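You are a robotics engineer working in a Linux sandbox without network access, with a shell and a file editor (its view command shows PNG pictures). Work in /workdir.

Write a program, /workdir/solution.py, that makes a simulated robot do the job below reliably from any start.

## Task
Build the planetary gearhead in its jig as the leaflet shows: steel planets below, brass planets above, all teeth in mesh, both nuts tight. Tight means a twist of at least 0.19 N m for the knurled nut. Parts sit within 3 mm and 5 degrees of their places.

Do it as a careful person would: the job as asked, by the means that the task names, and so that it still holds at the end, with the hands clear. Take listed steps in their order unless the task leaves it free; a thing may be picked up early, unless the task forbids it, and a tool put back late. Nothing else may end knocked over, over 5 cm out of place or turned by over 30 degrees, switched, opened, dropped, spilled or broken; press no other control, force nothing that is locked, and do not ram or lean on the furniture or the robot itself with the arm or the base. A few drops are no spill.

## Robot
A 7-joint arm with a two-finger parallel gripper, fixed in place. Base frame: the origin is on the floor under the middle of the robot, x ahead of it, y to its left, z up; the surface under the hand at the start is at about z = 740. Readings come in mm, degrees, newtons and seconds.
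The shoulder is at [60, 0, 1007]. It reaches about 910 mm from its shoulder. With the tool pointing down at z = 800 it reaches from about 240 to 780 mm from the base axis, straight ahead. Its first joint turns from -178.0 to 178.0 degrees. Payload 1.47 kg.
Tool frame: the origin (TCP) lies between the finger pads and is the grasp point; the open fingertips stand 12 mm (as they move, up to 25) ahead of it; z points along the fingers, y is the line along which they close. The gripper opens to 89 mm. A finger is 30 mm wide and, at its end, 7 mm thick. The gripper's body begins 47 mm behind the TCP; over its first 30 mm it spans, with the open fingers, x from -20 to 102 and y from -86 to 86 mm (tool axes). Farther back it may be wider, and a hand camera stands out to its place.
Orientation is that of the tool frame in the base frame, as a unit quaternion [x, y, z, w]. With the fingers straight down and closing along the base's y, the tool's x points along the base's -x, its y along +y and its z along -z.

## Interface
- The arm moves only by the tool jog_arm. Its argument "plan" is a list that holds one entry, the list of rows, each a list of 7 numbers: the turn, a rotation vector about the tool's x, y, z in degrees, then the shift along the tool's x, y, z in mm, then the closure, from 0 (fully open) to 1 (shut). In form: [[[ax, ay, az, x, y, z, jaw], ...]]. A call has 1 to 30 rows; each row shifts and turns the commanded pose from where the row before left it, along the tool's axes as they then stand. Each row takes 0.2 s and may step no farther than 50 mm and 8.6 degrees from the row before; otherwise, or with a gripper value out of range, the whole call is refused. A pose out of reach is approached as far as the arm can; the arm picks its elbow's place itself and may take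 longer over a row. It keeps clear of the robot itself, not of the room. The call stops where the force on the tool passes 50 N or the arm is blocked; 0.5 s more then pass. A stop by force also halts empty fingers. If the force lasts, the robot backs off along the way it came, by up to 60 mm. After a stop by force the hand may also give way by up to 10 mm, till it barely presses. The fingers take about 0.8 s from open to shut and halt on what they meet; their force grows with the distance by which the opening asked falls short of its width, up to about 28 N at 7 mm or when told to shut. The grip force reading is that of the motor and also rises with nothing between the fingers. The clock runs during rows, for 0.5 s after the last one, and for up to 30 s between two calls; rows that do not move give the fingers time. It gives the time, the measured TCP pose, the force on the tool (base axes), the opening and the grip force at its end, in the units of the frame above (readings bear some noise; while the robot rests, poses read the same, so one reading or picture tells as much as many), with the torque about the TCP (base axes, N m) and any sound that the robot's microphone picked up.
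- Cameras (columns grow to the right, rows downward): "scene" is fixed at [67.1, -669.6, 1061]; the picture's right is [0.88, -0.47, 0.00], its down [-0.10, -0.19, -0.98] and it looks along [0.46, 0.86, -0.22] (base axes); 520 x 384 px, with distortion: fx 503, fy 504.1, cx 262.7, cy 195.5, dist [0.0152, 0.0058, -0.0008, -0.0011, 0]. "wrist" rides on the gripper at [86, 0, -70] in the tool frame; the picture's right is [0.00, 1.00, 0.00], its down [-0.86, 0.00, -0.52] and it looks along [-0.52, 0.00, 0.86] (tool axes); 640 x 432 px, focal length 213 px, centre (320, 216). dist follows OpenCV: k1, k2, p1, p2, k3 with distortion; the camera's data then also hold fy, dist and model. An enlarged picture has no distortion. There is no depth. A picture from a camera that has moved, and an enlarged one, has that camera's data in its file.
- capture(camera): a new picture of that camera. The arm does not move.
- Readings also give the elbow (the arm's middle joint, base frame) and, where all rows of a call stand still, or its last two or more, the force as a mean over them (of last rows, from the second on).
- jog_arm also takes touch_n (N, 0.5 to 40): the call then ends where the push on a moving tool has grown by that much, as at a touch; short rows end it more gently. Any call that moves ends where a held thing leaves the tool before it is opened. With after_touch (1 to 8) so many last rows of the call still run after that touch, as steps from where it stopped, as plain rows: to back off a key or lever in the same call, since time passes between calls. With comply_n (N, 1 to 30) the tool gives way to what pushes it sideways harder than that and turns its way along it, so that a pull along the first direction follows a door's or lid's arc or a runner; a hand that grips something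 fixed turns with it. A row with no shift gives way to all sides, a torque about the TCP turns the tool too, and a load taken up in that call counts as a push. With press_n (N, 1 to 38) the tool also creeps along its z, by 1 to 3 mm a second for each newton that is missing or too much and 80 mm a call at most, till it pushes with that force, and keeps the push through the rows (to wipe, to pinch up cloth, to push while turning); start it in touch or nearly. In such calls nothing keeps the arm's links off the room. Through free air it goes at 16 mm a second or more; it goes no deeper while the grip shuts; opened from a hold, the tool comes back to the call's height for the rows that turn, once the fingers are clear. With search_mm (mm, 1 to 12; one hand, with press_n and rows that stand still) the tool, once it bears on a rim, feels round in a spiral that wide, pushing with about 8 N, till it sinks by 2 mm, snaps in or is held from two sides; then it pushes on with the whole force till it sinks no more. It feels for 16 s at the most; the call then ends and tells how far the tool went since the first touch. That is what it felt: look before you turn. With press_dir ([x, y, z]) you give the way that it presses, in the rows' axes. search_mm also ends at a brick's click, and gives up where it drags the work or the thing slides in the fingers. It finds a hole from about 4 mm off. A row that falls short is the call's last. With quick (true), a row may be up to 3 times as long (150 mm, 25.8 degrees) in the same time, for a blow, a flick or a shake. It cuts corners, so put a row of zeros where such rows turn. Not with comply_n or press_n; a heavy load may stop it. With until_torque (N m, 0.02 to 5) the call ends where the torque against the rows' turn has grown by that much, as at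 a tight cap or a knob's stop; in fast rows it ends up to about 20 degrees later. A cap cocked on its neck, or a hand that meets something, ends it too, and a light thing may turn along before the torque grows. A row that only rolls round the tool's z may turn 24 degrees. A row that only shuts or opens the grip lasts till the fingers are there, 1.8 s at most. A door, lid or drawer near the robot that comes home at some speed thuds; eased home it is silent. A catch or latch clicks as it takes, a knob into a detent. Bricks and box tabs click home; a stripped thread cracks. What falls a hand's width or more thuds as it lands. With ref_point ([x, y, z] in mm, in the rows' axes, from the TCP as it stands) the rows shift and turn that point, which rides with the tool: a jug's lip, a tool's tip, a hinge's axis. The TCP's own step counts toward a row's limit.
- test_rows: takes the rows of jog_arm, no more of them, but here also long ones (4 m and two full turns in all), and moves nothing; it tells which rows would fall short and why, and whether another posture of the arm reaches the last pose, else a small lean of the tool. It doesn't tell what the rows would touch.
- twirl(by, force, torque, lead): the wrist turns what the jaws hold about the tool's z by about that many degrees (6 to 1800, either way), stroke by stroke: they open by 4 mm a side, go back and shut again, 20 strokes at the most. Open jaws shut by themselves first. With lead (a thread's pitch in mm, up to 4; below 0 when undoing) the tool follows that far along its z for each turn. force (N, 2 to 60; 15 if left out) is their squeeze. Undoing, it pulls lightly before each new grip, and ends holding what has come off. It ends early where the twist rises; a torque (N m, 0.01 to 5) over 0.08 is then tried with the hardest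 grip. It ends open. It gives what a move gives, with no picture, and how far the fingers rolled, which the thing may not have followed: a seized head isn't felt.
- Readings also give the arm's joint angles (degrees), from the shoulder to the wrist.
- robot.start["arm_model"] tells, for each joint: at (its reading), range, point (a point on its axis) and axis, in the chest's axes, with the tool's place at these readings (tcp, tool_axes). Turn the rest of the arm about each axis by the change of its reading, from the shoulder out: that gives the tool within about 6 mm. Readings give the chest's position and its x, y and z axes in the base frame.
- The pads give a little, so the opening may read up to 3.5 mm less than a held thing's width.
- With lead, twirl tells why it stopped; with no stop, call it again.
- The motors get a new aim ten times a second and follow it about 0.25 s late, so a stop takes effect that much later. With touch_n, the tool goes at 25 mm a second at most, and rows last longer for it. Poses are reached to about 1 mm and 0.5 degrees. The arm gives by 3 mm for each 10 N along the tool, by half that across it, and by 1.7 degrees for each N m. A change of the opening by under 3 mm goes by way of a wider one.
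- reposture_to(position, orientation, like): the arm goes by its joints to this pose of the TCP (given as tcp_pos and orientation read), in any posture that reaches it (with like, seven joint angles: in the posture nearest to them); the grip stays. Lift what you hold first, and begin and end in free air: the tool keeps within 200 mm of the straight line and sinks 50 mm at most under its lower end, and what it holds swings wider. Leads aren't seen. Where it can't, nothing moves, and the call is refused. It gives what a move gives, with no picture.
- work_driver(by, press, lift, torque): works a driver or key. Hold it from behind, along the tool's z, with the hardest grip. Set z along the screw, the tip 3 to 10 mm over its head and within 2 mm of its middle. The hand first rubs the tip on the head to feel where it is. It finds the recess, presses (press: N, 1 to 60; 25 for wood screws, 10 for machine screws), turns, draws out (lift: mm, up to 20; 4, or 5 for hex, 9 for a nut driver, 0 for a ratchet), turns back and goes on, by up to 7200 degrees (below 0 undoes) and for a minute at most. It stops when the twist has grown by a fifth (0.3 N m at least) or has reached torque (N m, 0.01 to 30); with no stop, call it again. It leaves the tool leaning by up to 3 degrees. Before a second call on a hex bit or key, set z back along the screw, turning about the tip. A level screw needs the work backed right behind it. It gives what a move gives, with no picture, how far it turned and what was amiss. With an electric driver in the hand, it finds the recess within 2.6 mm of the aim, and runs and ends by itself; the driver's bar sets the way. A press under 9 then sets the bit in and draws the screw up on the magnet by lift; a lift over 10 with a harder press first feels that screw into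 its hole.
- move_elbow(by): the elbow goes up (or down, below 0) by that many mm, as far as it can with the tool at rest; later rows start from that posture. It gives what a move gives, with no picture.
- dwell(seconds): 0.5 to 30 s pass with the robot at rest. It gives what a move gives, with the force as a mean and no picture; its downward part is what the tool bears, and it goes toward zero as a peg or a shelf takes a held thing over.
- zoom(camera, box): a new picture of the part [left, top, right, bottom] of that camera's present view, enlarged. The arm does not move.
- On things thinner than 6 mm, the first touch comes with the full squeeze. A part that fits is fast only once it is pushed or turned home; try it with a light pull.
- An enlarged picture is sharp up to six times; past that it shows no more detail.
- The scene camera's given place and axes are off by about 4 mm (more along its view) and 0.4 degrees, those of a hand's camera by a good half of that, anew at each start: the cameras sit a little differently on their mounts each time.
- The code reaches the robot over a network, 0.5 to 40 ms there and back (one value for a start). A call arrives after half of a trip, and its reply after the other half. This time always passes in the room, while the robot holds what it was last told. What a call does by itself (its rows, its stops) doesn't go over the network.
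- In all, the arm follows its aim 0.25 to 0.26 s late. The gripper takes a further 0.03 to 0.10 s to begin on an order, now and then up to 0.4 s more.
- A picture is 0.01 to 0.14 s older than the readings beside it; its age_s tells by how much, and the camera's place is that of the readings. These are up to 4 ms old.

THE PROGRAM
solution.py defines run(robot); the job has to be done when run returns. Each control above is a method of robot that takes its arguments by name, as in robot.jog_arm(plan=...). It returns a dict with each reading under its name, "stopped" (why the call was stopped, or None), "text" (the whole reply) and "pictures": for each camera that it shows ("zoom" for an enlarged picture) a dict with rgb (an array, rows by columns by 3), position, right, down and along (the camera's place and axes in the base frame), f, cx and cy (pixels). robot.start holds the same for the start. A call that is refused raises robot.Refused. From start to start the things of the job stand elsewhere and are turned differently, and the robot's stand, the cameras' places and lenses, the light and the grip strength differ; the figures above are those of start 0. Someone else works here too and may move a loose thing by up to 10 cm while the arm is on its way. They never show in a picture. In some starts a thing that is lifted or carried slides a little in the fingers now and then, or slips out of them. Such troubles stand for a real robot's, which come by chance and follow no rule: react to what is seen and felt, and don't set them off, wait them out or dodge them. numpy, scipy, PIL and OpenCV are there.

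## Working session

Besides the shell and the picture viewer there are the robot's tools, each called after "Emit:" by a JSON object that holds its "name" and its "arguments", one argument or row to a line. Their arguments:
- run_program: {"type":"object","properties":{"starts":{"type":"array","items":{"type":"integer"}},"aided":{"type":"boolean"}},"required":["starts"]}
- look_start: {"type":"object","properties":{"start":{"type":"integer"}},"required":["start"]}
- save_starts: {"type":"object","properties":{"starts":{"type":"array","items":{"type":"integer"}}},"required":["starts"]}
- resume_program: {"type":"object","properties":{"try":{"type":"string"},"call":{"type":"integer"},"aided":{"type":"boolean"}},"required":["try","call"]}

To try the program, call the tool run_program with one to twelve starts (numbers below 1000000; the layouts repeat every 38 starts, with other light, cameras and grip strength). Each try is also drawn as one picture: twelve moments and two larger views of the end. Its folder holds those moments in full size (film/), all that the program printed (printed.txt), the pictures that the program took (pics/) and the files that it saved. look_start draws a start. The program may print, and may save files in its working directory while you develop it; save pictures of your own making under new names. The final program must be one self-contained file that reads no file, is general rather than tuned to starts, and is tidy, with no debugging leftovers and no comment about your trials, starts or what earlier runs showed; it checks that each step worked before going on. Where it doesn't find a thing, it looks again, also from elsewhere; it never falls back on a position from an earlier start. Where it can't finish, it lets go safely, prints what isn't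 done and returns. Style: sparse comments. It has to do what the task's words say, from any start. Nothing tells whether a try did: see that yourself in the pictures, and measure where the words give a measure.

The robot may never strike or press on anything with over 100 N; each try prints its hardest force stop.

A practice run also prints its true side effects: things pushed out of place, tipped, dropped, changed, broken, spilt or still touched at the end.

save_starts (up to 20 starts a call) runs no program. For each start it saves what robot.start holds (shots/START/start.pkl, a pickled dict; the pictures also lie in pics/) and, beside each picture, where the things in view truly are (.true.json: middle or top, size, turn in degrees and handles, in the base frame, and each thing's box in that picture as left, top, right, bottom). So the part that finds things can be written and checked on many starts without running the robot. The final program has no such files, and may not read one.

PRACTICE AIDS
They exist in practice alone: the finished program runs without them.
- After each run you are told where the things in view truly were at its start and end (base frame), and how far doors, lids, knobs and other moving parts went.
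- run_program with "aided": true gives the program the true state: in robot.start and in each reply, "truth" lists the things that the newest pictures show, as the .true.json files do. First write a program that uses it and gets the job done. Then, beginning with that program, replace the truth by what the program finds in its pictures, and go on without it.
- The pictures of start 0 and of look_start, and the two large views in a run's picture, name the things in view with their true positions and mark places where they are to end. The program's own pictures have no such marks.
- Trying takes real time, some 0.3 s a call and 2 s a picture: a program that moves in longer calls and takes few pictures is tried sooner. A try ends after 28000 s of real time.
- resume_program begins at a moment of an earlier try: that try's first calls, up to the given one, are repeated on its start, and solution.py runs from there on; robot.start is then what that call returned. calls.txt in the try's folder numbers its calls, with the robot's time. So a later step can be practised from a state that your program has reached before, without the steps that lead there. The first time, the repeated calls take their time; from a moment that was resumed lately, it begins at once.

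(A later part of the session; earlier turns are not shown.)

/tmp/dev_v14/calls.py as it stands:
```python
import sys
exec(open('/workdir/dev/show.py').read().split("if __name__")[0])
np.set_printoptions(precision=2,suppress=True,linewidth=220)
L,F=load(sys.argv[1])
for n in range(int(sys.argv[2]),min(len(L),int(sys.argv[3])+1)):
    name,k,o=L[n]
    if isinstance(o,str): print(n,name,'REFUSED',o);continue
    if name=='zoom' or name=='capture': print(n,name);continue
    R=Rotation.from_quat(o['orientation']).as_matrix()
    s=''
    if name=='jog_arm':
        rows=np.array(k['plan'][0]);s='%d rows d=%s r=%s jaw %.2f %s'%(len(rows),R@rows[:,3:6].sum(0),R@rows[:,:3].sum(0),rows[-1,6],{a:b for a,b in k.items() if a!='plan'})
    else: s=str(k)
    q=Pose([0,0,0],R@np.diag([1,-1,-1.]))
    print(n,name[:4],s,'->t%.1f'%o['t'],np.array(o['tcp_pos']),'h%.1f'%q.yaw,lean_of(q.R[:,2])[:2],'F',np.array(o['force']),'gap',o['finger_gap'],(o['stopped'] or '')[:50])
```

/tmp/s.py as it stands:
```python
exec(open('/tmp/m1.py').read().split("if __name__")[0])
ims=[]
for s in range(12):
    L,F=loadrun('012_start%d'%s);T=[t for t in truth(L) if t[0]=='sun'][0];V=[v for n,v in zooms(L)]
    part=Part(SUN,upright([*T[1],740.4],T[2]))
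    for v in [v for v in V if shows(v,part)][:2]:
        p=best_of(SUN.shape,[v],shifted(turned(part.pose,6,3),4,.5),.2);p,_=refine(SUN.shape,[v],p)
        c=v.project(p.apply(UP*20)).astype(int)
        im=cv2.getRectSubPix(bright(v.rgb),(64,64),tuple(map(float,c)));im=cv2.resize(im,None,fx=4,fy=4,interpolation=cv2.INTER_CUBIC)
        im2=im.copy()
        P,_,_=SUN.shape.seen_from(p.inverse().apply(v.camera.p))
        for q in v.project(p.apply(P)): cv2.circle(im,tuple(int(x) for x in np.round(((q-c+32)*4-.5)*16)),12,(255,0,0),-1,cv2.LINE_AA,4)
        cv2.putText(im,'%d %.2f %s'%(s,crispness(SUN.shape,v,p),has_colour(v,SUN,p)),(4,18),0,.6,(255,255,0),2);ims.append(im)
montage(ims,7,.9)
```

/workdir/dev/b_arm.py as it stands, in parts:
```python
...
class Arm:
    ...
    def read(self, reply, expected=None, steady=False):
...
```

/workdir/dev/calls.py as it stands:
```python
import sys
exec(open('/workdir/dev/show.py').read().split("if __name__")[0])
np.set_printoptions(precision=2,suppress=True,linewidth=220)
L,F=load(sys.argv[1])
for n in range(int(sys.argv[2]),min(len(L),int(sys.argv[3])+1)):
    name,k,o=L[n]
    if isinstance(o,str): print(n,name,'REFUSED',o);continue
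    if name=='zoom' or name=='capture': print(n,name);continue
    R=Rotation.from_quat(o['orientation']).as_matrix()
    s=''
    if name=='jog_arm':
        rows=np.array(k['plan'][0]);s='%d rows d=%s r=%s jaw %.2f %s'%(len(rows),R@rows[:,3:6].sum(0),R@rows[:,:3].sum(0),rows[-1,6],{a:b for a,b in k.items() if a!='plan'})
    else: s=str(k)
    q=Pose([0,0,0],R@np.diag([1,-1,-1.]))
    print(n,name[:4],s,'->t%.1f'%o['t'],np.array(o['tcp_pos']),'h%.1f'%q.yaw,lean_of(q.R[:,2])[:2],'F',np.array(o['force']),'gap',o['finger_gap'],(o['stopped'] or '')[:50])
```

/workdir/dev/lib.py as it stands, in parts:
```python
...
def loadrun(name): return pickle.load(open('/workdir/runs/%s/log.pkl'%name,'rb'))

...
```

```bash
cd /workdir; grep -v "^\[[0-9]*\] \(hand\|above\|hold\|gripped\|stage\|plan\)" runs/015_start6/printed.txt | cut -c1-210 | head -150
```

```text
[23] unwound [39.2, -5.9, 2.0, 113.3, 0.1, 72.6, -93.7]
[37] unwound [17.5, -5.6, 0.2, 112.8, 0.1, 72.7, 107.8]
[41] jig [640.14  99.53 740.25] -89.93 [ 2.32  1.38 -0.54  0.12 -0.03 -0.26] 28 0.1
[41] stock 16 ['brass'] ste 1.37 sta 1.21 nut 1.15 cov 1.10 bra 1.08 hou 1.02 mid 1.00 out 0.95 bra 0.93 rin 0.88 rin 0.86 ste 0.80 nut 0.78 sun 0.73 ste 0.67 bra 0.65
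[45] stock 16 [] sta 1.21 hou 1.16
[47] before housing [712.47 274.75 740.25] [ 0.83 -0.26 -0.  ] 1.31 fit 1.41
[59] insert housing 0.28 [0.33 0.12 0.28] [-0.2 -0.2 -1.3]  the force on the tool changed by
[65] inspect housing [0.44 0.77 0.35] yaw 0.04 tilt 0.67 fit 1.24
[69] stock 15 [] out 1.27 sun 0.80
[71] before output [537.36 444.04 740.25] [-0.78 -0.85  0.  ] -0.52 fit 1.33
[81] insert output -0.8 [-0.21 -1.35 -0.8 ] [ 0.9 -0.9  0.6] : the force on the tool changed b
[87] inspect output [ 0.1   0.3  -0.07] yaw 0.52 tilt 0.32 fit 1.25
[91] stock 14 [] ste 1.42 mid 1.14
[93] before steel [714.96 -19.87 740.25] [ 0.35 -0.31  0.  ] 0.02 fit 1.53
[102] insert steel 0.13 [-0.57  0.24  0.13] [-0.7 -0.3  1.1]  the force on the tool changed by
[108] inspect steel [-0.65  0.9   0.32] yaw -0.13 tilt 0.41 fit 1.56
[112] stock 13 [] ste 1.41 bra 1.10
[114] before steel [553.51 -99.49 740.25] [-0.29 -0.39  0.  ] -0.11 fit 1.46
[126] insert steel 0.06 [ 0.87 -0.46  0.06] [-0.6 -0.4  0.4]  the force on the tool changed by
[132] inspect steel [0.26 0.12 0.45] yaw -0.42 tilt 0.07 fit 1.48
[136] stock 12 [] ste 1.01
[136] make room steel 0.24 15.0 [  6.21 -23.18   0.  ] 19
[138] before steel [859.9  -23.66 740.25] [-0.16 -0.54  0.  ] 0.29 fit 1.53
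[146] set down 0.02 [ 607.76 -116.43  740.25]
[152] stock 12 [] bra 1.16 ste 1.43
[154] before steel [ 607.71 -116.02  740.25] [-0.11 -0.28  0.  ] 0.06 fit 1.62
[165] insert steel -0.11 [ 0.17 -0.65 -0.11] [-1.3 -0.4  0.9]  the force on the tool changed by
[171] inspect steel [ 0.31 -0.41  0.37] yaw 0.14 tilt 0.12 fit 1.48
[175] stock 11 [] rin 1.19 bra 1.13
[177] before ring [ 732.87 -135.42  740.25] [-0.29 -0.44  0.  ] 0.08 fit 1.19
[188] insert ring -0.44 [ 0.46  0.13 -0.44] [-0.2 -0.3  0.6] : the force on the tool changed b
[194] inspect ring [ 0.61  0.11 -0.14] yaw 0.27 tilt 0.15 fit 1.17
[194] sun pose [ 0.35 -0.06  8.11] [11.29  9.73  9.05]
[198] stock 10 [] bra 1.17 mid 1.25
[200] before middle [639.06  -7.56 740.25] [0.06 1.06 0.  ] -0.03 fit 1.47
[213] insert middle 10.41 [ 0.75 -0.08 10.41] [ 0.4 -0.3  0.1]  the force on the tool changed by
[214] press {'comply_n': 1} 9.82 [1.82 0.26 9.82] [-0.31 -0.77  4.  ] 
[220] press {'search_mm': 2} -0.39 [ 0.1  -2.28 -0.39] [-0.14 -0.42  3.66]  it sank and bears again, or is h
[228] inspect middle [-1.26 -0.06  0.54] yaw 1.46 tilt 0.4 fit 1.23
[232] stock 9 [] bra 1.01
[234] before brass [561.02 -43.76 739.97] [-0.3  -0.27  0.  ] 0.42 fit 1.42
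[243] insert brass -1.23 [-0.4   0.37 -1.23] [ 0.6 -0.5  1. ]  the force on the tool changed by
[249] inspect brass [ 0.22 -0.79  0.68] yaw -0.07 tilt 0.43 fit 1.07
[253] stock 8 [] bra 1.19
[255] before brass [442.    63.04 740.59] [-0.19 -0.26  0.  ] 0.08 fit 1.15
[264] insert brass -0.34 [ 0.19  0.17 -0.34] [0.7 0.4 0.9]  the force on the tool changed by
[270] inspect brass [0.2  0.94 0.22] yaw 0.31 tilt 0.32 fit 1.11
[274] stock 7 [] bra 1.10
[274] make room brass 0.08 345.0 [-2.07 -7.73  0.  ] 19
[276] before brass [ 758.95 -219.19  740.25] [-0.24 -0.52  0.  ] 0.22 fit 1.04
[286] set down -0.05 [ 649.66 -191.59  740.25]
[292] stock 7 [] bra 1.12
[294] before brass [ 649.48 -190.7   740.25] [-0.52 -0.28  0.  ] 0.34 fit 1.32
[305] insert brass -1.13 [ 1.34 -0.22 -1.13] [ 0.  -0.2  0.8]  the force on the tool changed by
[311] inspect brass [ 0.22  0.11 -0.23] yaw -0.06 tilt 0.39 fit 1.07
[315] stock 6 [] rin 1.17
[317] before ring [ 410.18 -109.32  740.29] [-0.19 -0.46  0.  ] 0.05 fit 1.14
[329] insert ring -0.19 [-0.23 -0.35 -0.19] [-0.1  0.8 -1.8] : the force on the tool changed b
[335] inspect ring [-0.73  0.54  0.  ] yaw 0.02 tilt 0.17 fit 1.15
[335] sun pose [-0.53  0.61 29.54] [1.1  1.72 1.73]
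[339] stock 5 [] sun 1.08
[341] before sun [590.4  403.51 740.25] [1.16 0.04 0.  ] 0.79 fit 1.9
[350] insert sun 11.3 [ 0.12  0.41 11.3 ] [0.6 0.3 0.6]  the force on the tool changed by
[351] press {'comply_n': 1} 10.9 [ 0.25  0.94 10.9 ] [-0.67  0.15  5.07] 
[357] press {'search_mm': 2} 0.1 [ 0.94 -1.97  0.1 ] [-0.52  0.29  3.87]  it sank and bears again, or is h
[363] unwound [10.7, -5.6, -1.0, 113.0, -0.2, 72.6, -6.6]
[367] inspect sun [-1.19 -1.84 -0.09] yaw 1.69 tilt 0.9 fit 1.32
[371] stock 4 [] cov 1.06
[373] before cover [483.23 180.2  740.24] [-0.04 -0.31  0.  ] 0.03 fit 1.12
[381] TROUBLE the input cover slipped out of the fingers
[386] stock 4 [] cov 1.09
[390] stock 4 [] cov 1.07
[392] before cover [482.74 180.65 740.24] [-0.12 -0.46 -0.  ] 0.1 fit 1.13
[404] insert cover -0.64 [ 0.05 -0.43 -0.64] [ 0.  -0.4  0.6] : the force on the tool changed b
[410] inspect cover [-0.43  0.52  0.11] yaw -0.26 tilt 0.81 fit 0.96
[414] stock 3 [] nut 1.03
[414] make room nut 0.08 345.0 [-2.07 -7.73  0.  ] 25
[416] before nut [777.94 166.01 740.25] [-0.58 -0.33  0.  ] -1.31 fit 0.88
[424] set down -0.24 [676.6  -64.81 740.25]
[430] stock 3 [] nut 0.96
[432] before nut [676.11 -64.58 740.25] [-0.77 -0.41  0.  ] -40.87 fit 1.0
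[441] TROUBLE the knurled nut slipped out of the fingers
[446] stock 2 ['nut'] 
[450] stock 2 ['nut'] 
[472] stock 2 ['nut'] sta 1.06 nut 1.10
[474] unwound [-38.6, -5.8, -2.4, 112.9, -0.3, 72.7, 94.2]
[478] stock 3 ['nut'] nut 1.03* nut 0.64
[478] make room nut 1.21 285.0 [-3.86 -1.04  0.  ] 25
[480] before nut [ 514.14 -269.97  752.73] [ 2.83 -1.68  0.  ] -37.01 fit 0.11
[480] TROUBLE the knurled nut is no longer where it was
[485] stock 3 ['nut'] nut 0.96* nut 0.66
[485] make room nut 1.58 15.0 [-0.  0.  0.] 25
[487] before nut [ 521.15 -266.64  752.65] [1.87 2.17 0.  ] -2.26 fit 0.15
[487] TROUBLE the knurled nut is no longer where it was
[492] stock 3 ['nut'] nut 0.93* nut 0.67
[492] make room nut 1.06 270.0 [ 0. -0.  0.] 25
[494] before nut [ 518.49 -271.5   753.09] [1.59 0.25 0.  ] -3.7 fit 0.11
[494] TROUBLE the knurled nut is no longer where it was
[499] stock 3 [] nut 1.01* nut 0.68
[499] make room nut 1.39 195.0 [ 0. -0.  0.] 25
[501] before nut [ 521.15 -273.78  753.09] [ 2.49 -1.38 -0.  ] 29.2 fit 0.16
[501] TROUBLE the knurled nut is no longer where it was
[506] stock 2 ['nut'] nut 0.96*
[508] before nut [ 515.08 -269.7   740.83] [-0.18 -0.14 -0.  ] -32.65 fit 0.92
[519] insert nut 0.35 [-0.15 -0.5   0.35] [ 0.1 -0.1  1.1]  the force on the tool changed by
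[521] twirl [ 0.26 39.39 90.75] 38.1 ['fingers rolled: 1060.0', 'strokes: 7']
[522] twirl [ 0.56 39.49 88.15] 38.1 ['fingers rolled: 920.0', 'strokes: 6']
[523] twirl [ 0.06 40.29 87.85] 38.1 ['fingers rolled: 209.0', 'strokes: 4', 'stopped: it turns too hard, or the strokes slip, at about 0.20 N m']
[529] stock 1 ['nut'] sta 1.02
[551] stock 1 ['nut'] sta 0.68
[553] unwound [-45.5, -5.4, 0.5, 112.8, 0.0, 72.5, 0.0]
[557] stock 2 ['nut'] sta 1.01 nut 1.08*
[561] unwound [16.4, -5.5, 1.6, 112.8, 0.3, 72.7, -7.2]
[563] stock 2 ['stand'] nut 0.94* sta 0.63
[563] make room nut 2.69 330.0 [0. 0. 0.] 25
[565] before nut [639.59 139.98 846.97] [-0.55 -0.48 -0.  ] 1.6 fit 0.92
[575] TROUBLE the knurled nut slipped out of the fingers
[580] stock 1 ['nut'] sta 0.79
[584] stock 1 ['nut'] sta 0.82
[606] stock 1 ['nut'] sta 1.20
[608] unwound [-46.0, -5.4, -2.5, 112.7, -0.4, 72.7, -93.4]
[612] stock 1 ['nut'] 
[634] stock 1 ['nut'] sta 1.09
[636] unwound [-38.2, -5.8, -2.6, 112.8, -0.4, 72.9, 94.4]
[640] stock 1 ['nut'] sta 0.93
[662] stock 1 ['nut'] sta 0.69
[664] unwound [-44.8, -5.5, 0.0, 112.8, 0.0, 72.7, 0.0]
[668] stock 1 ['nut'] sta 1.05
[690] stock 1 ['nut'] sta 1.20
[692] unwound [-47.0, -5.7, -1.6, 113.0, -0.1, 72.5, -93.4]
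[696] stock 1 ['nut'] 
[718] stock 1 ['nut'] sta 1.05
[720] unwound [-38.7, -5.5, -2.4, 112.7, 0.0, 72.9, 94.1]
[724] stock 1 ['nut'] sta 0.95
[746] stock 1 ['nut'] sta 0.69
Not finished: no knurled nut was found. Not built in: knurled nut. The nuts are not tight.
real 2260 s, cpu 352
```

View /workdir/runs/015_start3/film.png

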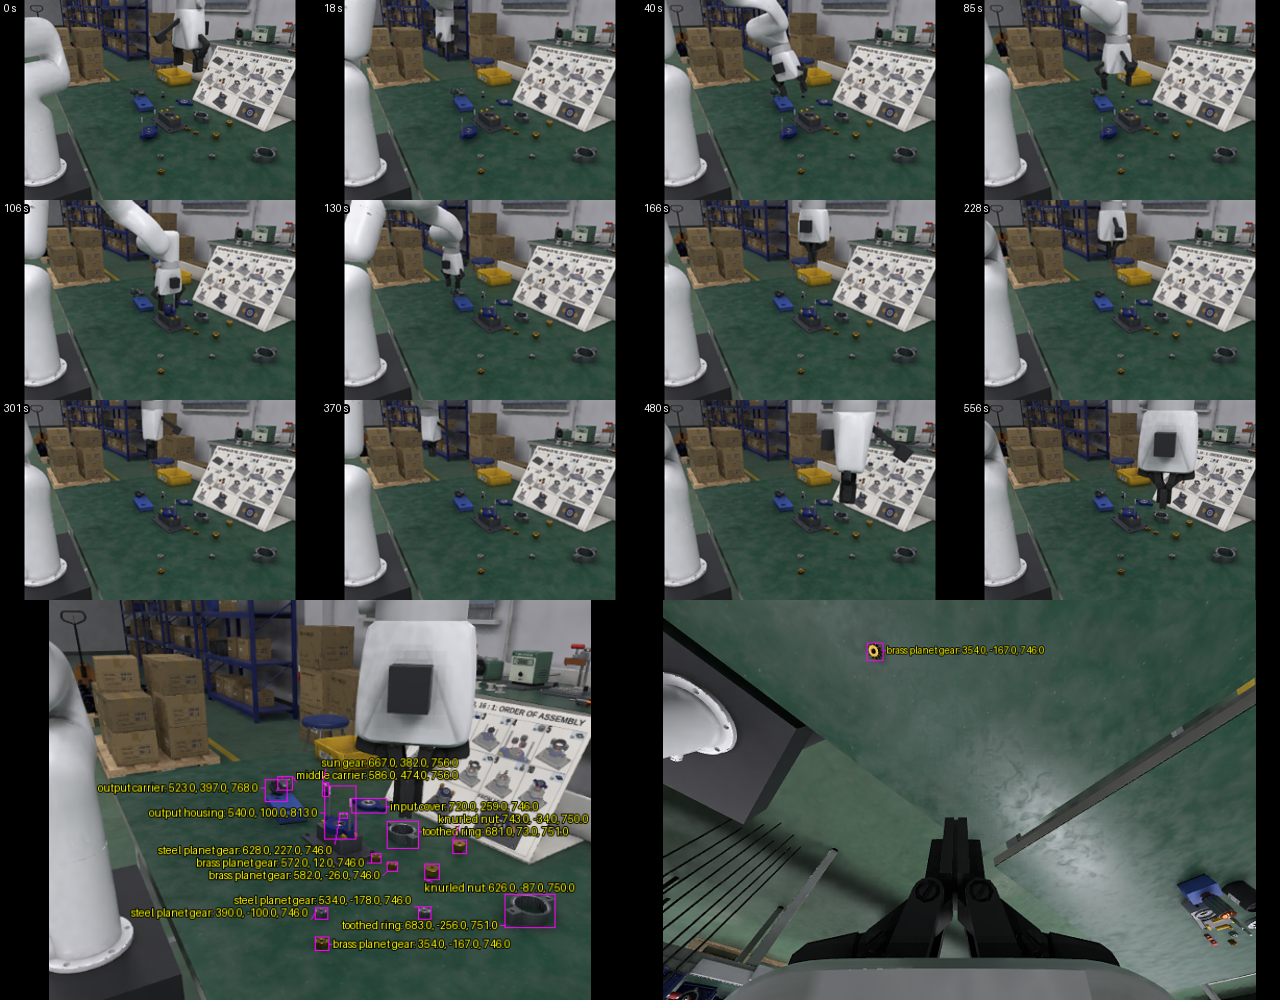

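```bash
cd /workdir && python3 dev/calls.py 015_start3 73 82 | cut -c1-260; echo; python3 dev/calls.py 015_start6 377 382 | cut -c1-260; echo;  python3 dev/calls.py 015_start6 436 442 | cut -c1-260; echo; python3 dev/calls.py 015_start6 570 576 | cut -c1-260; cat dev/lib.py; cat dev/show.py
```

```text
73 jog_ 2 rows d=[0. 0. 0.] r=[0. 0. 0.] jaw 1.00 {} ->t133.9 [513.7 403.5 810.1] h25.8 [-0.16  0.2 ] F [ 0.2 -0.3 -0.1] gap 42.4 
74 zoom
75 jog_ 2 rows d=[ 0.03  0.04 15.  ] r=[0. 0. 0.] jaw 1.00 {'comply_n': 30} ->t135.3 [513.2 403.3 825. ] h25.9 [-0.16  0.2 ] F [-0.7 -0.4 -1.1] gap 42.4 
76 jog_ 14 rows d=[  22.48 -302.27   58.29] r=[-0.37 -0.01  5.62] jaw 1.00 {} ->t137.2 [526.1 315.6 945. ] h27.3 [-0.48 -0.47] F [ 3.2 -2.6  1. ] gap 0.0 stopped in row 7: the held thing left the tool; th
77 jog_ 4 rows d=[0. 0. 0.] r=[0. 0. 0.] jaw 1.00 {} ->t138.6 [523.1 320.2 944.3] h27.7 [-0.2  -0.17] F [-0.1  0.1 -0.3] gap 0.0 
78 capture
79 jog_ 5 rows d=[-53.53  25.04 -33.41] r=[ 0.39  0.38 -0.  ] jaw 1.00 {} ->t140.2 [468.5 344.2 911.4] h27.7 [0.08 0.14] F [0.1 0.5 0.4] gap 0.0 
80 zoom
81 jog_ 6 rows d=[ 50.36 -92.51  -1.28] r=[-0.03 -0.04 -0.08] jaw 1.00 {} ->t142.1 [521.4 251.5 910.5] h27.7 [0.08 0.14] F [-0.3 -0.1 -0.5] gap 0.0 
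82 zoom

377 jog_ 2 rows d=[0. 0. 0.] r=[0. 0. 0.] jaw 1.00 {} ->t543.7 [483.7 180.8 763.6] h-32.6 [0.14 0.08] F [-0.7 -1.1  3. ] gap 60.1 
378 zoom
379 jog_ 2 rows d=[-0.02 -0.02 15.  ] r=[0. 0. 0.] jaw 1.00 {'comply_n': 30} ->t544.9 [482.8 181.6 778.3] h-32.5 [ 0.11 -0.03] F [0.4 0.5 0.6] gap 60.1 
380 jog_ 22 rows d=[  12.31 -144.27  110.76] r=[ -1.9   -0.89 122.85] jaw 1.00 {} ->t546.1 [487.1 181.9 815.2] h-32.5 [ 0.47 -0.85] F [0.8 0.3 1. ] gap 0.1 stopped in row 3: the held thing left the tool; th
381 jog_ 4 rows d=[0. 0. 0.] r=[0. 0. 0.] jaw 1.00 {} ->t547.4 [483.4 180.5 810.5] h-32.5 [ 0.16 -0.28] F [-0.9  0.5 -0.6] gap 0.1 
382 capture

436 jog_ 5 rows d=[  0.2   -0.44 -21.09] r=[-0.03  0.04 -0.07] jaw 0.63 {'comply_n': 30.0, 'touch_n': 5} ->t615.8 [675.9 -64.4 774.4] h-9.3 [ 0.1  -0.12] F [-0.3  0.3  0.1] gap 33.3 
437 jog_ 2 rows d=[0. 0. 0.] r=[0. 0. 0.] jaw 1.00 {} ->t616.9 [676.  -64.2 774.5] h-9.3 [ 0.1  -0.12] F [0.2 0.9 0. ] gap 24.7 
438 zoom
439 jog_ 2 rows d=[-0.02 -0.01 15.  ] r=[0. 0. 0.] jaw 1.00 {'comply_n': 30} ->t617.9 [675.4 -64.3 788.7] h-9.3 [ 0.1  -0.12] F [-0.2 -1.1 -0.8] gap 24.7 
440 jog_ 12 rows d=[-66.57 195.69 112.8 ] r=[-0.1  -0.07 24.61] jaw 1.00 {} ->t620.6 [647.5  96.8 911.6] h9.9 [ 0.12 -0.1 ] F [-0.2  4.   0. ] gap 0.0 stopped in row 10: the held thing left the tool; t
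441 jog_ 4 rows d=[0. 0. 0.] r=[0. 0. 0.] jaw 1.00 {} ->t621.9 [648.4  90.1 911.4] h9.3 [-0.11 -0.01] F [-0.3  0.3 -0.3] gap 0.0 
442 capture

570 jog_ 2 rows d=[0. 0. 0.] r=[0. 0. 0.] jaw 1.00 {} ->t983.0 [638.9 140.1 880. ] h-10.8 [0.96 0.37] F [0.  0.  0.2] gap 24.7 
571 zoom
572 jog_ 3 rows d=[ 0.15  0.06 17.69] r=[0. 0. 0.] jaw 1.00 {'comply_n': 3} ->t984.2 [636.9 137.1 890.9] h-11.0 [0.66 0.86] F [  0.6  -3.5 -12.9] gap 25.2 
573 jog_ 1 rows d=[-0.02 -0.03  6.79] r=[0. 0. 0.] jaw 1.00 {'comply_n': 3} ->t984.9 [639.3 139.8 904.4] h-10.9 [1.07 0.36] F [  0.2  -1.9 -11.5] gap 25.5 
574 jog_ 8 rows d=[-115.11  -14.82  -92.4 ] r=[-0.66 -0.36  1.48] jaw 1.00 {} ->t986.5 [591.1 136.6 933.8] h-10.1 [ 0.53 -0.51] F [-1.2 -0.1 -0.4] gap 0.1 stopped in row 4: the held thing left the tool; th
575 jog_ 4 rows d=[0. 0. 0.] r=[0. 0. 0.] jaw 1.00 {} ->t987.8 [591.2 136.5 932. ] h-10.2 [ 0.55 -0.28] F [-0.4 -0.7  0.9] gap 0.1 
576 capture
import json,time
exec(open('/workdir/dev/show.py').read().split("if __name__")[0])
for f in ('b_arm','b_parts','b_find'): exec(open('/workdir/dev/%s.py'%f).read())
np.set_printoptions(precision=2,suppress=True,linewidth=220)
NAMES = {'output housing': ('housing', 0), 'output carrier': ('output', 90), 'middle carrier': ('middle', 90), 'sun gear': ('sun', 15),
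         'steel planet gear': ('steel', 0), 'brass planet gear': ('brass', 0), 'toothed ring': ('ring', 0), 'input cover': ('cover', 0), 'knurled nut': ('nut', 0)}
def truth(L,n=0): return [(NAMES[t['name']][0],np.array(t['centre'][:2]),t['yaw']+NAMES[t['name']][1]) for t in L[n][2]['truth'] if t['name'] in NAMES]
def zooms(L):
    st=L[0][2];off=np.array(st['pictures']['wrist']['position'])-Pose(st['tcp_pos'],Rotation.from_quat(st['orientation']).as_matrix()).apply(CAMERA)
    return [(n,View(picture(L,n),np.zeros(6))) for n in range(1,len(L)) if L[n][0]=='zoom' and L[n][1]['camera']=='wrist']
def loadrun(name): return pickle.load(open('/workdir/runs/%s/log.pkl'%name,'rb'))

KINDS={k.name:k for k in PARTS+(JIG,STAND)}
def tcp_at(L,n):
    while isinstance(L[n][2],str) or 'tcp_pos' not in L[n][2]: n-=1
    o=L[n][2];return Pose(o['tcp_pos'],Rotation.from_quat(o['orientation']).as_matrix())
def fit_view(L,f,n=None):
    """view n with the same correction as the logged fit f"""
    v0=View(picture(L,f[2]),np.zeros(6));true=Pose(f[3],f[4])
    if n is None: v0.camera=true;return v0
    v=View(picture(L,n),np.zeros(6))
    st=L[0][2];off=np.array(st['pictures']['wrist']['position'])-tcp_at(L,0).apply(CAMERA)
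    m=v0.told.shifted(-off).inverse()*true
    v.camera=v.told.shifted(-off)*m
    return v
def prev_zoom(L,n):
    n-=1
    while L[n][0]!='zoom': n-=1
    return n
# usage: show.py run_dir [cols scale] [tags or call numbers...]  -> /tmp/a.png with overlays
import sys,pickle
exec(open('/workdir/dev/a_vision.py').read())
def load(run):
    import glob
    d=glob.glob('/workdir/runs/%s*'%run)[0]
    return pickle.load(open(d+'/log.pkl','rb'))
def picture(L,n):
    p=list(L[n][2]['pictures'].values())[-1];return dict(p,rgb=cv2.imdecode(p['rgb'],1) if n else p['rgb'])
def overlay(im,v,kind,pose,col=(255,0,0)):
    P,_,_=SHAPES[kind].seen_from(pose.inverse().apply(v.camera.p))
    for q in v.project(pose.apply(P)): cv2.circle(im,tuple(int(x) for x in np.round(q*16)),10,col,-1,cv2.LINE_AA,4)
def montage(ims,cols,sc,out='/tmp/a.png'):
    h=max(i.shape[0] for i in ims);w=max(i.shape[1] for i in ims)
    o=np.zeros((h*((len(ims)+cols-1)//cols),w*cols,3),'u1')
    for k,i in enumerate(ims): o[k//cols*h:k//cols*h+i.shape[0],k%cols*w:k%cols*w+i.shape[1]]=i
    cv2.imwrite(out,cv2.resize(o,None,fx=sc,fy=sc,interpolation=cv2.INTER_AREA if sc<1 else cv2.INTER_CUBIC)[...,::-1])
bright=lambda im:(255*(im/255)**.7).astype('u1')
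if __name__=='__main__':
    L,F=load(sys.argv[1]);cols,sc=int(sys.argv[2]),float(sys.argv[3]);sel=sys.argv[4:]
    ns=[n for n in range(1,len(L)) if not isinstance(L[n][2],str) and L[n][2]['pictures']]
    def want(n):
        for s in sel:
            if s[0].isdigit():
                a=[int(x) for x in s.split('-')]
                if a[0]<=n<=a[-1]: return True
            elif any(f[2]==n and s in f[0]+' '+f[1] for f in F): return True
        return not sel
    ims=[]
    for n in filter(want,ns):
        p=picture(L,n);im=bright(p['rgb']);v=View(p,np.zeros(6));t=str(n)
        for f in F:
            if f[2]==n:
                v.camera=Pose(f[3],f[4]);overlay(im,v,f[1],Pose(f[5],f[6]));t+=' '+f[0]+' '+f[1]
        if im.shape[1]==640 and p['f']>220: im=im[:,80:560].copy()
        cv2.putText(im,t[:40],(4,18),0,.6,(255,255,0),2);ims.append(im)
    print(len(ims));montage(ims,cols,sc)
```

```bash
cd /workdir
python3 - <<'E'
exec(open('/workdir/dev/lib.py').read())
L,F=loadrun('015_start3')
for n in (76,77,80,82):
    print(n,[t for t in L[n][2]['truth'] if 'output c' in t['name'] or 'stand' in t['name']])
L,F=loadrun('015_start6')
for n in (440,441,442,444,446,448,450):
    print(n,[t for t in L[n][2]['truth'] if 'nut' in t['name']])
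E
for s in 3 5 6 8; do echo start $s; grep " hand " runs/015_start$s/printed.txt | awk '{l=$0; gsub(/[\[\]]/," "); if ($4*$4+$5*$5+$6*$6>0.25) print l}'; done; python3 dev/show.py 015_start3 2 1.3 80 82
```

```text
76 [{'name': 'output carrier', 'centre': [523.0, 397.0, 768.0], 'size': [43.0, 43.0, 64.0], 'yaw': -100.0, 'tilt': 40, 'foot_top_z': [723.0, 812.0]}, {'name': 'carrier stand', 'centre': [523.0, 321.0, 752.0], 'size': [140.0, 68.0, 24.0], 'yaw': -100.0, 'tilt': 0, 'foot_top_z': [740.0, 764.0]}]
77 [{'name': 'output carrier', 'centre': [523.0, 397.0, 768.0], 'size': [43.0, 43.0, 64.0], 'yaw': -100.0, 'tilt': 40, 'foot_top_z': [723.0, 812.0]}, {'name': 'carrier stand', 'centre': [523.0, 321.0, 752.0], 'size': [140.0, 68.0, 24.0], 'yaw': -100.0, 'tilt': 0, 'foot_top_z': [740.0, 764.0]}]
80 [{'name': 'output carrier', 'centre': [523.0, 397.0, 768.0], 'size': [43.0, 43.0, 64.0], 'yaw': -100.0, 'tilt': 40, 'foot_top_z': [723.0, 812.0]}, {'name': 'carrier stand', 'centre': [523.0, 321.0, 752.0], 'size': [140.0, 68.0, 24.0], 'yaw': -100.0, 'tilt': 0, 'foot_top_z': [740.0, 764.0]}]
82 [{'name': 'output carrier', 'centre': [523.0, 397.0, 768.0], 'size': [43.0, 43.0, 64.0], 'yaw': -100.0, 'tilt': 40, 'foot_top_z': [723.0, 812.0]}, {'name': 'carrier stand', 'centre': [523.0, 321.0, 752.0], 'size': [140.0, 68.0, 24.0], 'yaw': -100.0, 'tilt': 0, 'foot_top_z': [740.0, 764.0]}]
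440 [{'name': 'knurled nut', 'centre': [515.0, -269.0, 750.0], 'size': [25.0, 25.0, 20.0], 'yaw': 91.0, 'tilt': 0, 'foot_top_z': [740.0, 760.0]}, {'name': 'knurled nut', 'centre': [659.0, -65.0, 753.0], 'size': [25.0, 25.0, 20.0], 'yaw': -77.0, 'tilt': 90, 'foot_top_z': [740.0, 765.0]}]
441 [{'name': 'knurled nut', 'centre': [515.0, -269.0, 750.0], 'size': [25.0, 25.0, 20.0], 'yaw': 91.0, 'tilt': 0, 'foot_top_z': [740.0, 760.0]}, {'name': 'knurled nut', 'centre': [659.0, -65.0, 753.0], 'size': [25.0, 25.0, 20.0], 'yaw': -77.0, 'tilt': 90, 'foot_top_z': [740.0, 765.0]}]
442 [{'name': 'knurled nut', 'centre': [515.0, -269.0, 750.0], 'size': [25.0, 25.0, 20.0], 'yaw': 91.0, 'tilt': 0, 'foot_top_z': [740.0, 760.0]}, {'name': 'knurled nut', 'centre': [659.0, -65.0, 753.0], 'size': [25.0, 25.0, 20.0], 'yaw': -77.0, 'tilt': 90, 'foot_top_z': [740.0, 765.0]}]
444 [{'name': 'knurled nut', 'centre': [515.0, -269.0, 750.0], 'size': [25.0, 25.0, 20.0], 'yaw': 91.0, 'tilt': 0, 'foot_top_z': [740.0, 760.0]}, {'name': 'knurled nut', 'centre': [659.0, -65.0, 753.0], 'size': [25.0, 25.0, 20.0], 'yaw': -77.0, 'tilt': 90, 'foot_top_z': [740.0, 765.0]}]
446 [{'name': 'knurled nut', 'centre': [515.0, -269.0, 750.0], 'size': [25.0, 25.0, 20.0], 'yaw': 91.0, 'tilt': 0, 'foot_top_z': [740.0, 760.0]}, {'name': 'knurled nut', 'centre': [659.0, -65.0, 753.0], 'size': [25.0, 25.0, 20.0], 'yaw': -77.0, 'tilt': 90, 'foot_top_z': [740.0, 765.0]}]
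448 [{'name': 'knurled nut', 'centre': [515.0, -269.0, 750.0], 'size': [25.0, 25.0, 20.0], 'yaw': 91.0, 'tilt': 0, 'foot_top_z': [740.0, 760.0]}, {'name': 'knurled nut', 'centre': [659.0, -65.0, 753.0], 'size': [25.0, 25.0, 20.0], 'yaw': -77.0, 'tilt': 90, 'foot_top_z': [740.0, 765.0]}]
450 [{'name': 'knurled nut', 'centre': [515.0, -269.0, 750.0], 'size': [25.0, 25.0, 20.0], 'yaw': 91.0, 'tilt': 0, 'foot_top_z': [740.0, 760.0]}, {'name': 'knurled nut', 'centre': [659.0, -65.0, 753.0], 'size': [25.0, 25.0, 20.0], 'yaw': -77.0, 'tilt': 90, 'foot_top_z': [740.0, 765.0]}]
start 3
start 5
[148] hand steel [-0.14 -0.01 -2.25] [-0.06 -0.56  0.19] crisp 0.88 gap 18.7
[231] hand brass [ 0.17  0.02 -1.9 ] [ 0.05  0.78 -0.14] crisp 1.23 gap 18.9
[369] hand cover [ 6.27 -0.82 -0.37] [-0.01  1.71 -2.48] crisp 0.61 gap 60.0
[375] hand cover [1.18 0.88 0.61] [ 0.   -0.01  0.08] crisp 0.66 gap 59.8
[451] hand nut [-0.11  0.02  1.34] [-0.06 -0.04  0.01] crisp 1.01 gap 24.6
start 6
[241] hand brass [ 0.02 -0.01 -3.95] [-0.03 -0.01 -0.1 ] crisp 1.04 gap 18.8
start 8
[174] hand steel [-0.47  0.   -1.94] [-0.12 -0.37 -0.  ] crisp 0.75 gap 18.9
[230] hand middle [ 0.35  0.22 -0.36] [-0.43  0.06  0.03] crisp 1.02 gap 42.4
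[255] hand brass [-0.36 -0.   -0.5 ] [ 0.08 -1.12 -0.23] crisp 0.88 gap 18.7
[436] hand nut [-2.52 -0.    1.4 ] [0.06 0.43 0.01] crisp 1.08 gap 24.7
2
```

View /tmp/a.png

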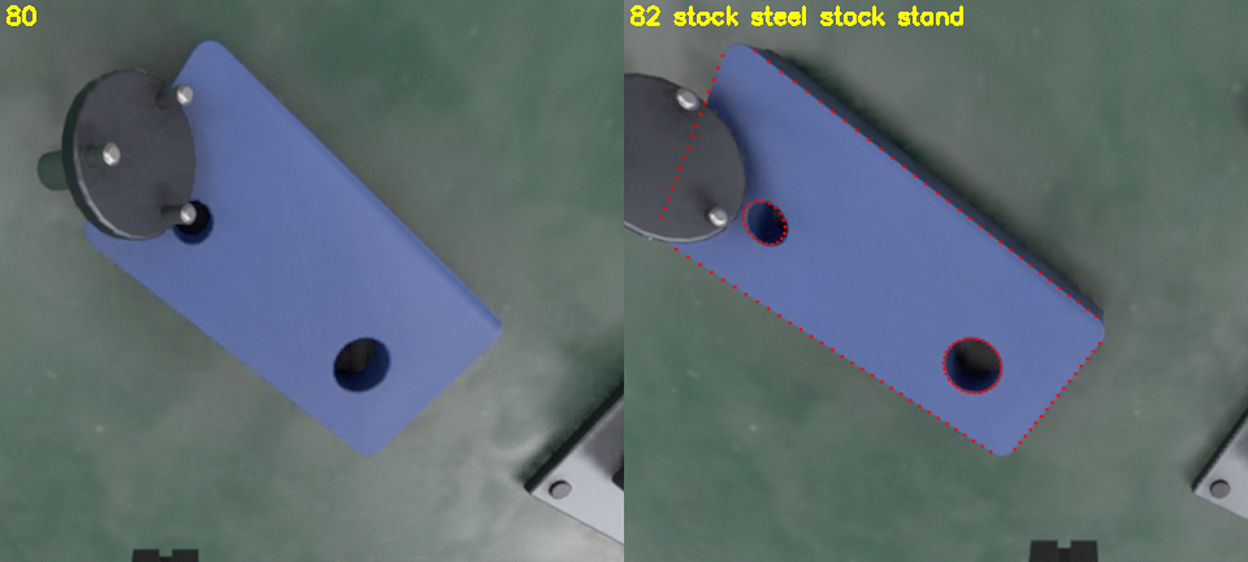

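```bash
cd /workdir && grep -E "^\[(14[0-9]|15[0-2]|22[5-9]|23[0-5]|36[0-9]|37[0-9]|38[0-9]|39[0-9]|40[0-9])\]" runs/015_start5/printed.txt | grep -v "stage\|plan\|stock" | cut -c1-170; echo; grep -E "TROUBLE|insert|press" runs/015_start8/printed.txt | cut -c1-120; python3 dev/show.py 015_start5 4 0.8 144-149 364-376
```

```text
[140] before steel [ 283.61 -187.96  740.22] [-0.12  0.49  0.  ] -0.03 fit 1.61
[144] gripped [ 0.13  0.81 -0.31] 18.7 [-0.14 -0.23 -0.07]
[145] hold steel [-0.06 -0.09  0.  ] 1.42
[148] hand steel [-0.14 -0.01 -2.25] [-0.06 -0.56  0.19] crisp 0.88 gap 18.7
[149] above [-0.08  0.23  0.45] [-0.24 -0.52  0.  ]
[150] insert steel 10.05 [ 0.04  0.26 10.05] [-0.1 -0.2  0.1]  the force on the tool changed by
[151] press {'comply_n': 1} -0.51 [-0.7   0.32 -0.51] [-1.08  0.11  3.01] 
[152] hand steel [-0.   -0.01  0.  ] [-0.01  0.   -0.01] crisp 0.87 gap 18.7
[227] gripped [ 0.6 -0.5  0.3] 18.9 [-0.19  0.18  0.58]
[228] hold brass [-0.03  0.57  0.  ] 1.25
[231] hand brass [ 0.17  0.02 -1.9 ] [ 0.05  0.78 -0.14] crisp 1.23 gap 18.9
[233] above [0.11 0.59 0.2 ] [ 0.8   0.15 -0.  ]
[234] insert brass -0.71 [ 0.42  0.62 -0.71] [-0.4  0.1  0.4]  the force on the tool changed by
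[362] before cover [ 434.56 -166.01  740.22] [ 0.24  0.26 -0.  ] -0.09 fit 1.08
[365] gripped [ 0.1  -0.16  0.86] 60.0 [-0.32  0.22  0.19]
[366] hold cover [0.17 0.34 0.  ] 1.04
[369] hand cover [ 6.27 -0.82 -0.37] [-0.01  1.71 -2.48] crisp 0.61 gap 60.0
[370] above [0.15 0.46 0.33] [ 2.02 -0.03  0.  ]
[371] insert cover 29.34 [-0.18  0.43 29.34] [-0.6  0.4  0.4]  the force on the tool changed by
[372] press {'comply_n': 1} 29.35 [-0.07  0.4  29.35] [-0.95 -0.18  4.55] 
[373] press {'search_mm': 2} 29.45 [ 2.04  2.36 29.45] [-0.35  0.04  5.03] 
[375] hand cover [1.18 0.88 0.61] [ 0.   -0.01  0.08] crisp 0.66 gap 59.8
[377] above [-0.16 -0.06 -0.32] [ 2.01 -0.02  0.  ]
[378] insert cover 28.68 [-0.48  0.24 28.68] [-1.7 -0.4  0.4]  the force on the tool changed by
[379] press {'comply_n': 1} 28.68 [-0.26  0.24 28.68] [-0.76  0.12  4.26] 
[380] press {'search_mm': 2} 28.6 [ 1.48  1.78 28.6 ] [-0.17  0.03  5.01] 
[380] TROUBLE the input cover would not go in
[383] set down 4.88 [ 505.5  -227.    740.22]
[391] before cover [ 509.57 -220.32  740.21] [ 0.12  0.86 -0.  ] 0.15 fit 1.11
[396] gripped [-0.1  -0.15 -0.13] 60.2 [-0.36 -0.16  0.1 ]
[397] hold cover [-0.11  0.07  0.  ] 1.01
[400] hand cover [ 0.01 -0.11  0.01] [-0.01  0.15  0.26] crisp 1.03 gap 60.2
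[402] above [ 0.52 -0.13 -0.52] [ 0.23 -0.17  0.  ]
[403] insert cover 22.48 [ 0.02  0.38 22.48] [-1.1  0.2  0.4]  the force on the tool changed by
[404] press {'comply_n': 1} 6.98 [-0.88  0.68  6.98] [-0.51 -0.04  0.61] 
[405] press {'comply_n': 1} -0.32 [-0.49  0.35 -0.32] [-0.4  -0.18  3.24] 
[406] hand cover [0.02 0.03 0.01] [0.09 0.33 0.2 ] crisp 0.96 gap 60.2

[56] insert housing 0.26 [ 0.21 -0.    0.26] [-0.8 -0.4 -1.8]  the force on the tool changed by
[83] insert output 40.54 [-0.2  -0.91 40.54] [-0.1 -0.4 -1.5]  the force on the tool changed by
[84] press {'comply_n': 1} 15.83 [ 0.02 -1.04 15.83] [-0.09  0.01 -1.29] 
[85] press {'comply_n': 1} -0.57 [-0.18 -1.14 -0.57] [-1.28 -0.13  1.07] 
[108] insert steel 10.78 [ 0.28 -0.18 10.78] [ 0.8 -0.6  0.6]  the force on the tool changed by
[109] press {'comply_n': 1} 0.98 [-0.27 -0.55  0.98] [-1.14 -0.22  3.27] 
[134] insert steel 0.54 [ 0.11 -0.36  0.54] [0.3 0.4 0.1]  the force on the tool changed by
[146] TROUBLE the steel planet is no longer where it was
[176] insert steel 10.52 [-0.07  0.1  10.52] [-0.2  0.2 -0.1]  the force on the tool changed by
[177] press {'comply_n': 1} -0.18 [-0.37 -0.1  -0.18] [-1.22 -0.16  3.19] 
[203] insert ring -0.46 [-0.56  0.37 -0.46] [ 0.3  0.4 -2.4] : the force on the tool changed b
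[224] insert middle 10.12 [ 0.8   0.19 10.12] [-1.3 -0.2  0.5]  the force on the tool changed by
[225] press {'comply_n': 1} 9.92 [1.45 0.26 9.92] [-1.01  0.    4.14] 
[252] insert brass 9.26 [-0.18 -0.45  9.26] [ 0.  -0.4  0.2]  the force on the tool changed by
[253] press {'comply_n': 1} 1.96 [-0.18 -0.36  1.96] [-0.84  0.06  3.56] 
[254] press {'comply_n': 1} -1.14 [-1.18 -1.16 -1.14] [-0.84 -0.34  4.94] 
[279] insert brass -1.06 [ 0.83 -0.34 -1.06] [-0.4 -0.3  0.7]  the force on the tool changed by
[302] insert brass -0.77 [ 0.15  0.44 -0.77] [-0.5  0.1  0.3]  the force on the tool changed by
[324] insert ring 19.24 [-0.46  0.31 19.24] [-0.6  0.2 -2.7] : the force on the tool changed b
[325] press {'comply_n': 1} -0.16 [ 0.29  0.7  -0.16] [-1.35 -0.07  0.16] 
[350] insert sun 11.36 [ 0.53  1.32 11.36] [0.2 0.5 0.4]  the force on the tool changed by
[351] press {'comply_n': 1} 11.16 [ 1.17  1.74 11.16] [-0.7   0.17  4.96] 
[392] TROUBLE the input cover slipped out of the fingers
[415] insert cover -0.19 [ 0.78  0.2  -0.19] [-0.9 -0.6  0.3] : the force on the tool changed b
[438] insert nut 0.14 [-0.29 -0.19  0.14] [-0.3  0.3  0.2]  the force on the tool changed by
[479] insert nut 6.57 [-0.26  0.36  6.57] [-0.3  0.  -0.7]  the force on the tool changed by
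[480] press {'comply_n': 1} -0.03 [-1.12  0.16 -0.03] [-1.39  0.01  3.32] 
5
```

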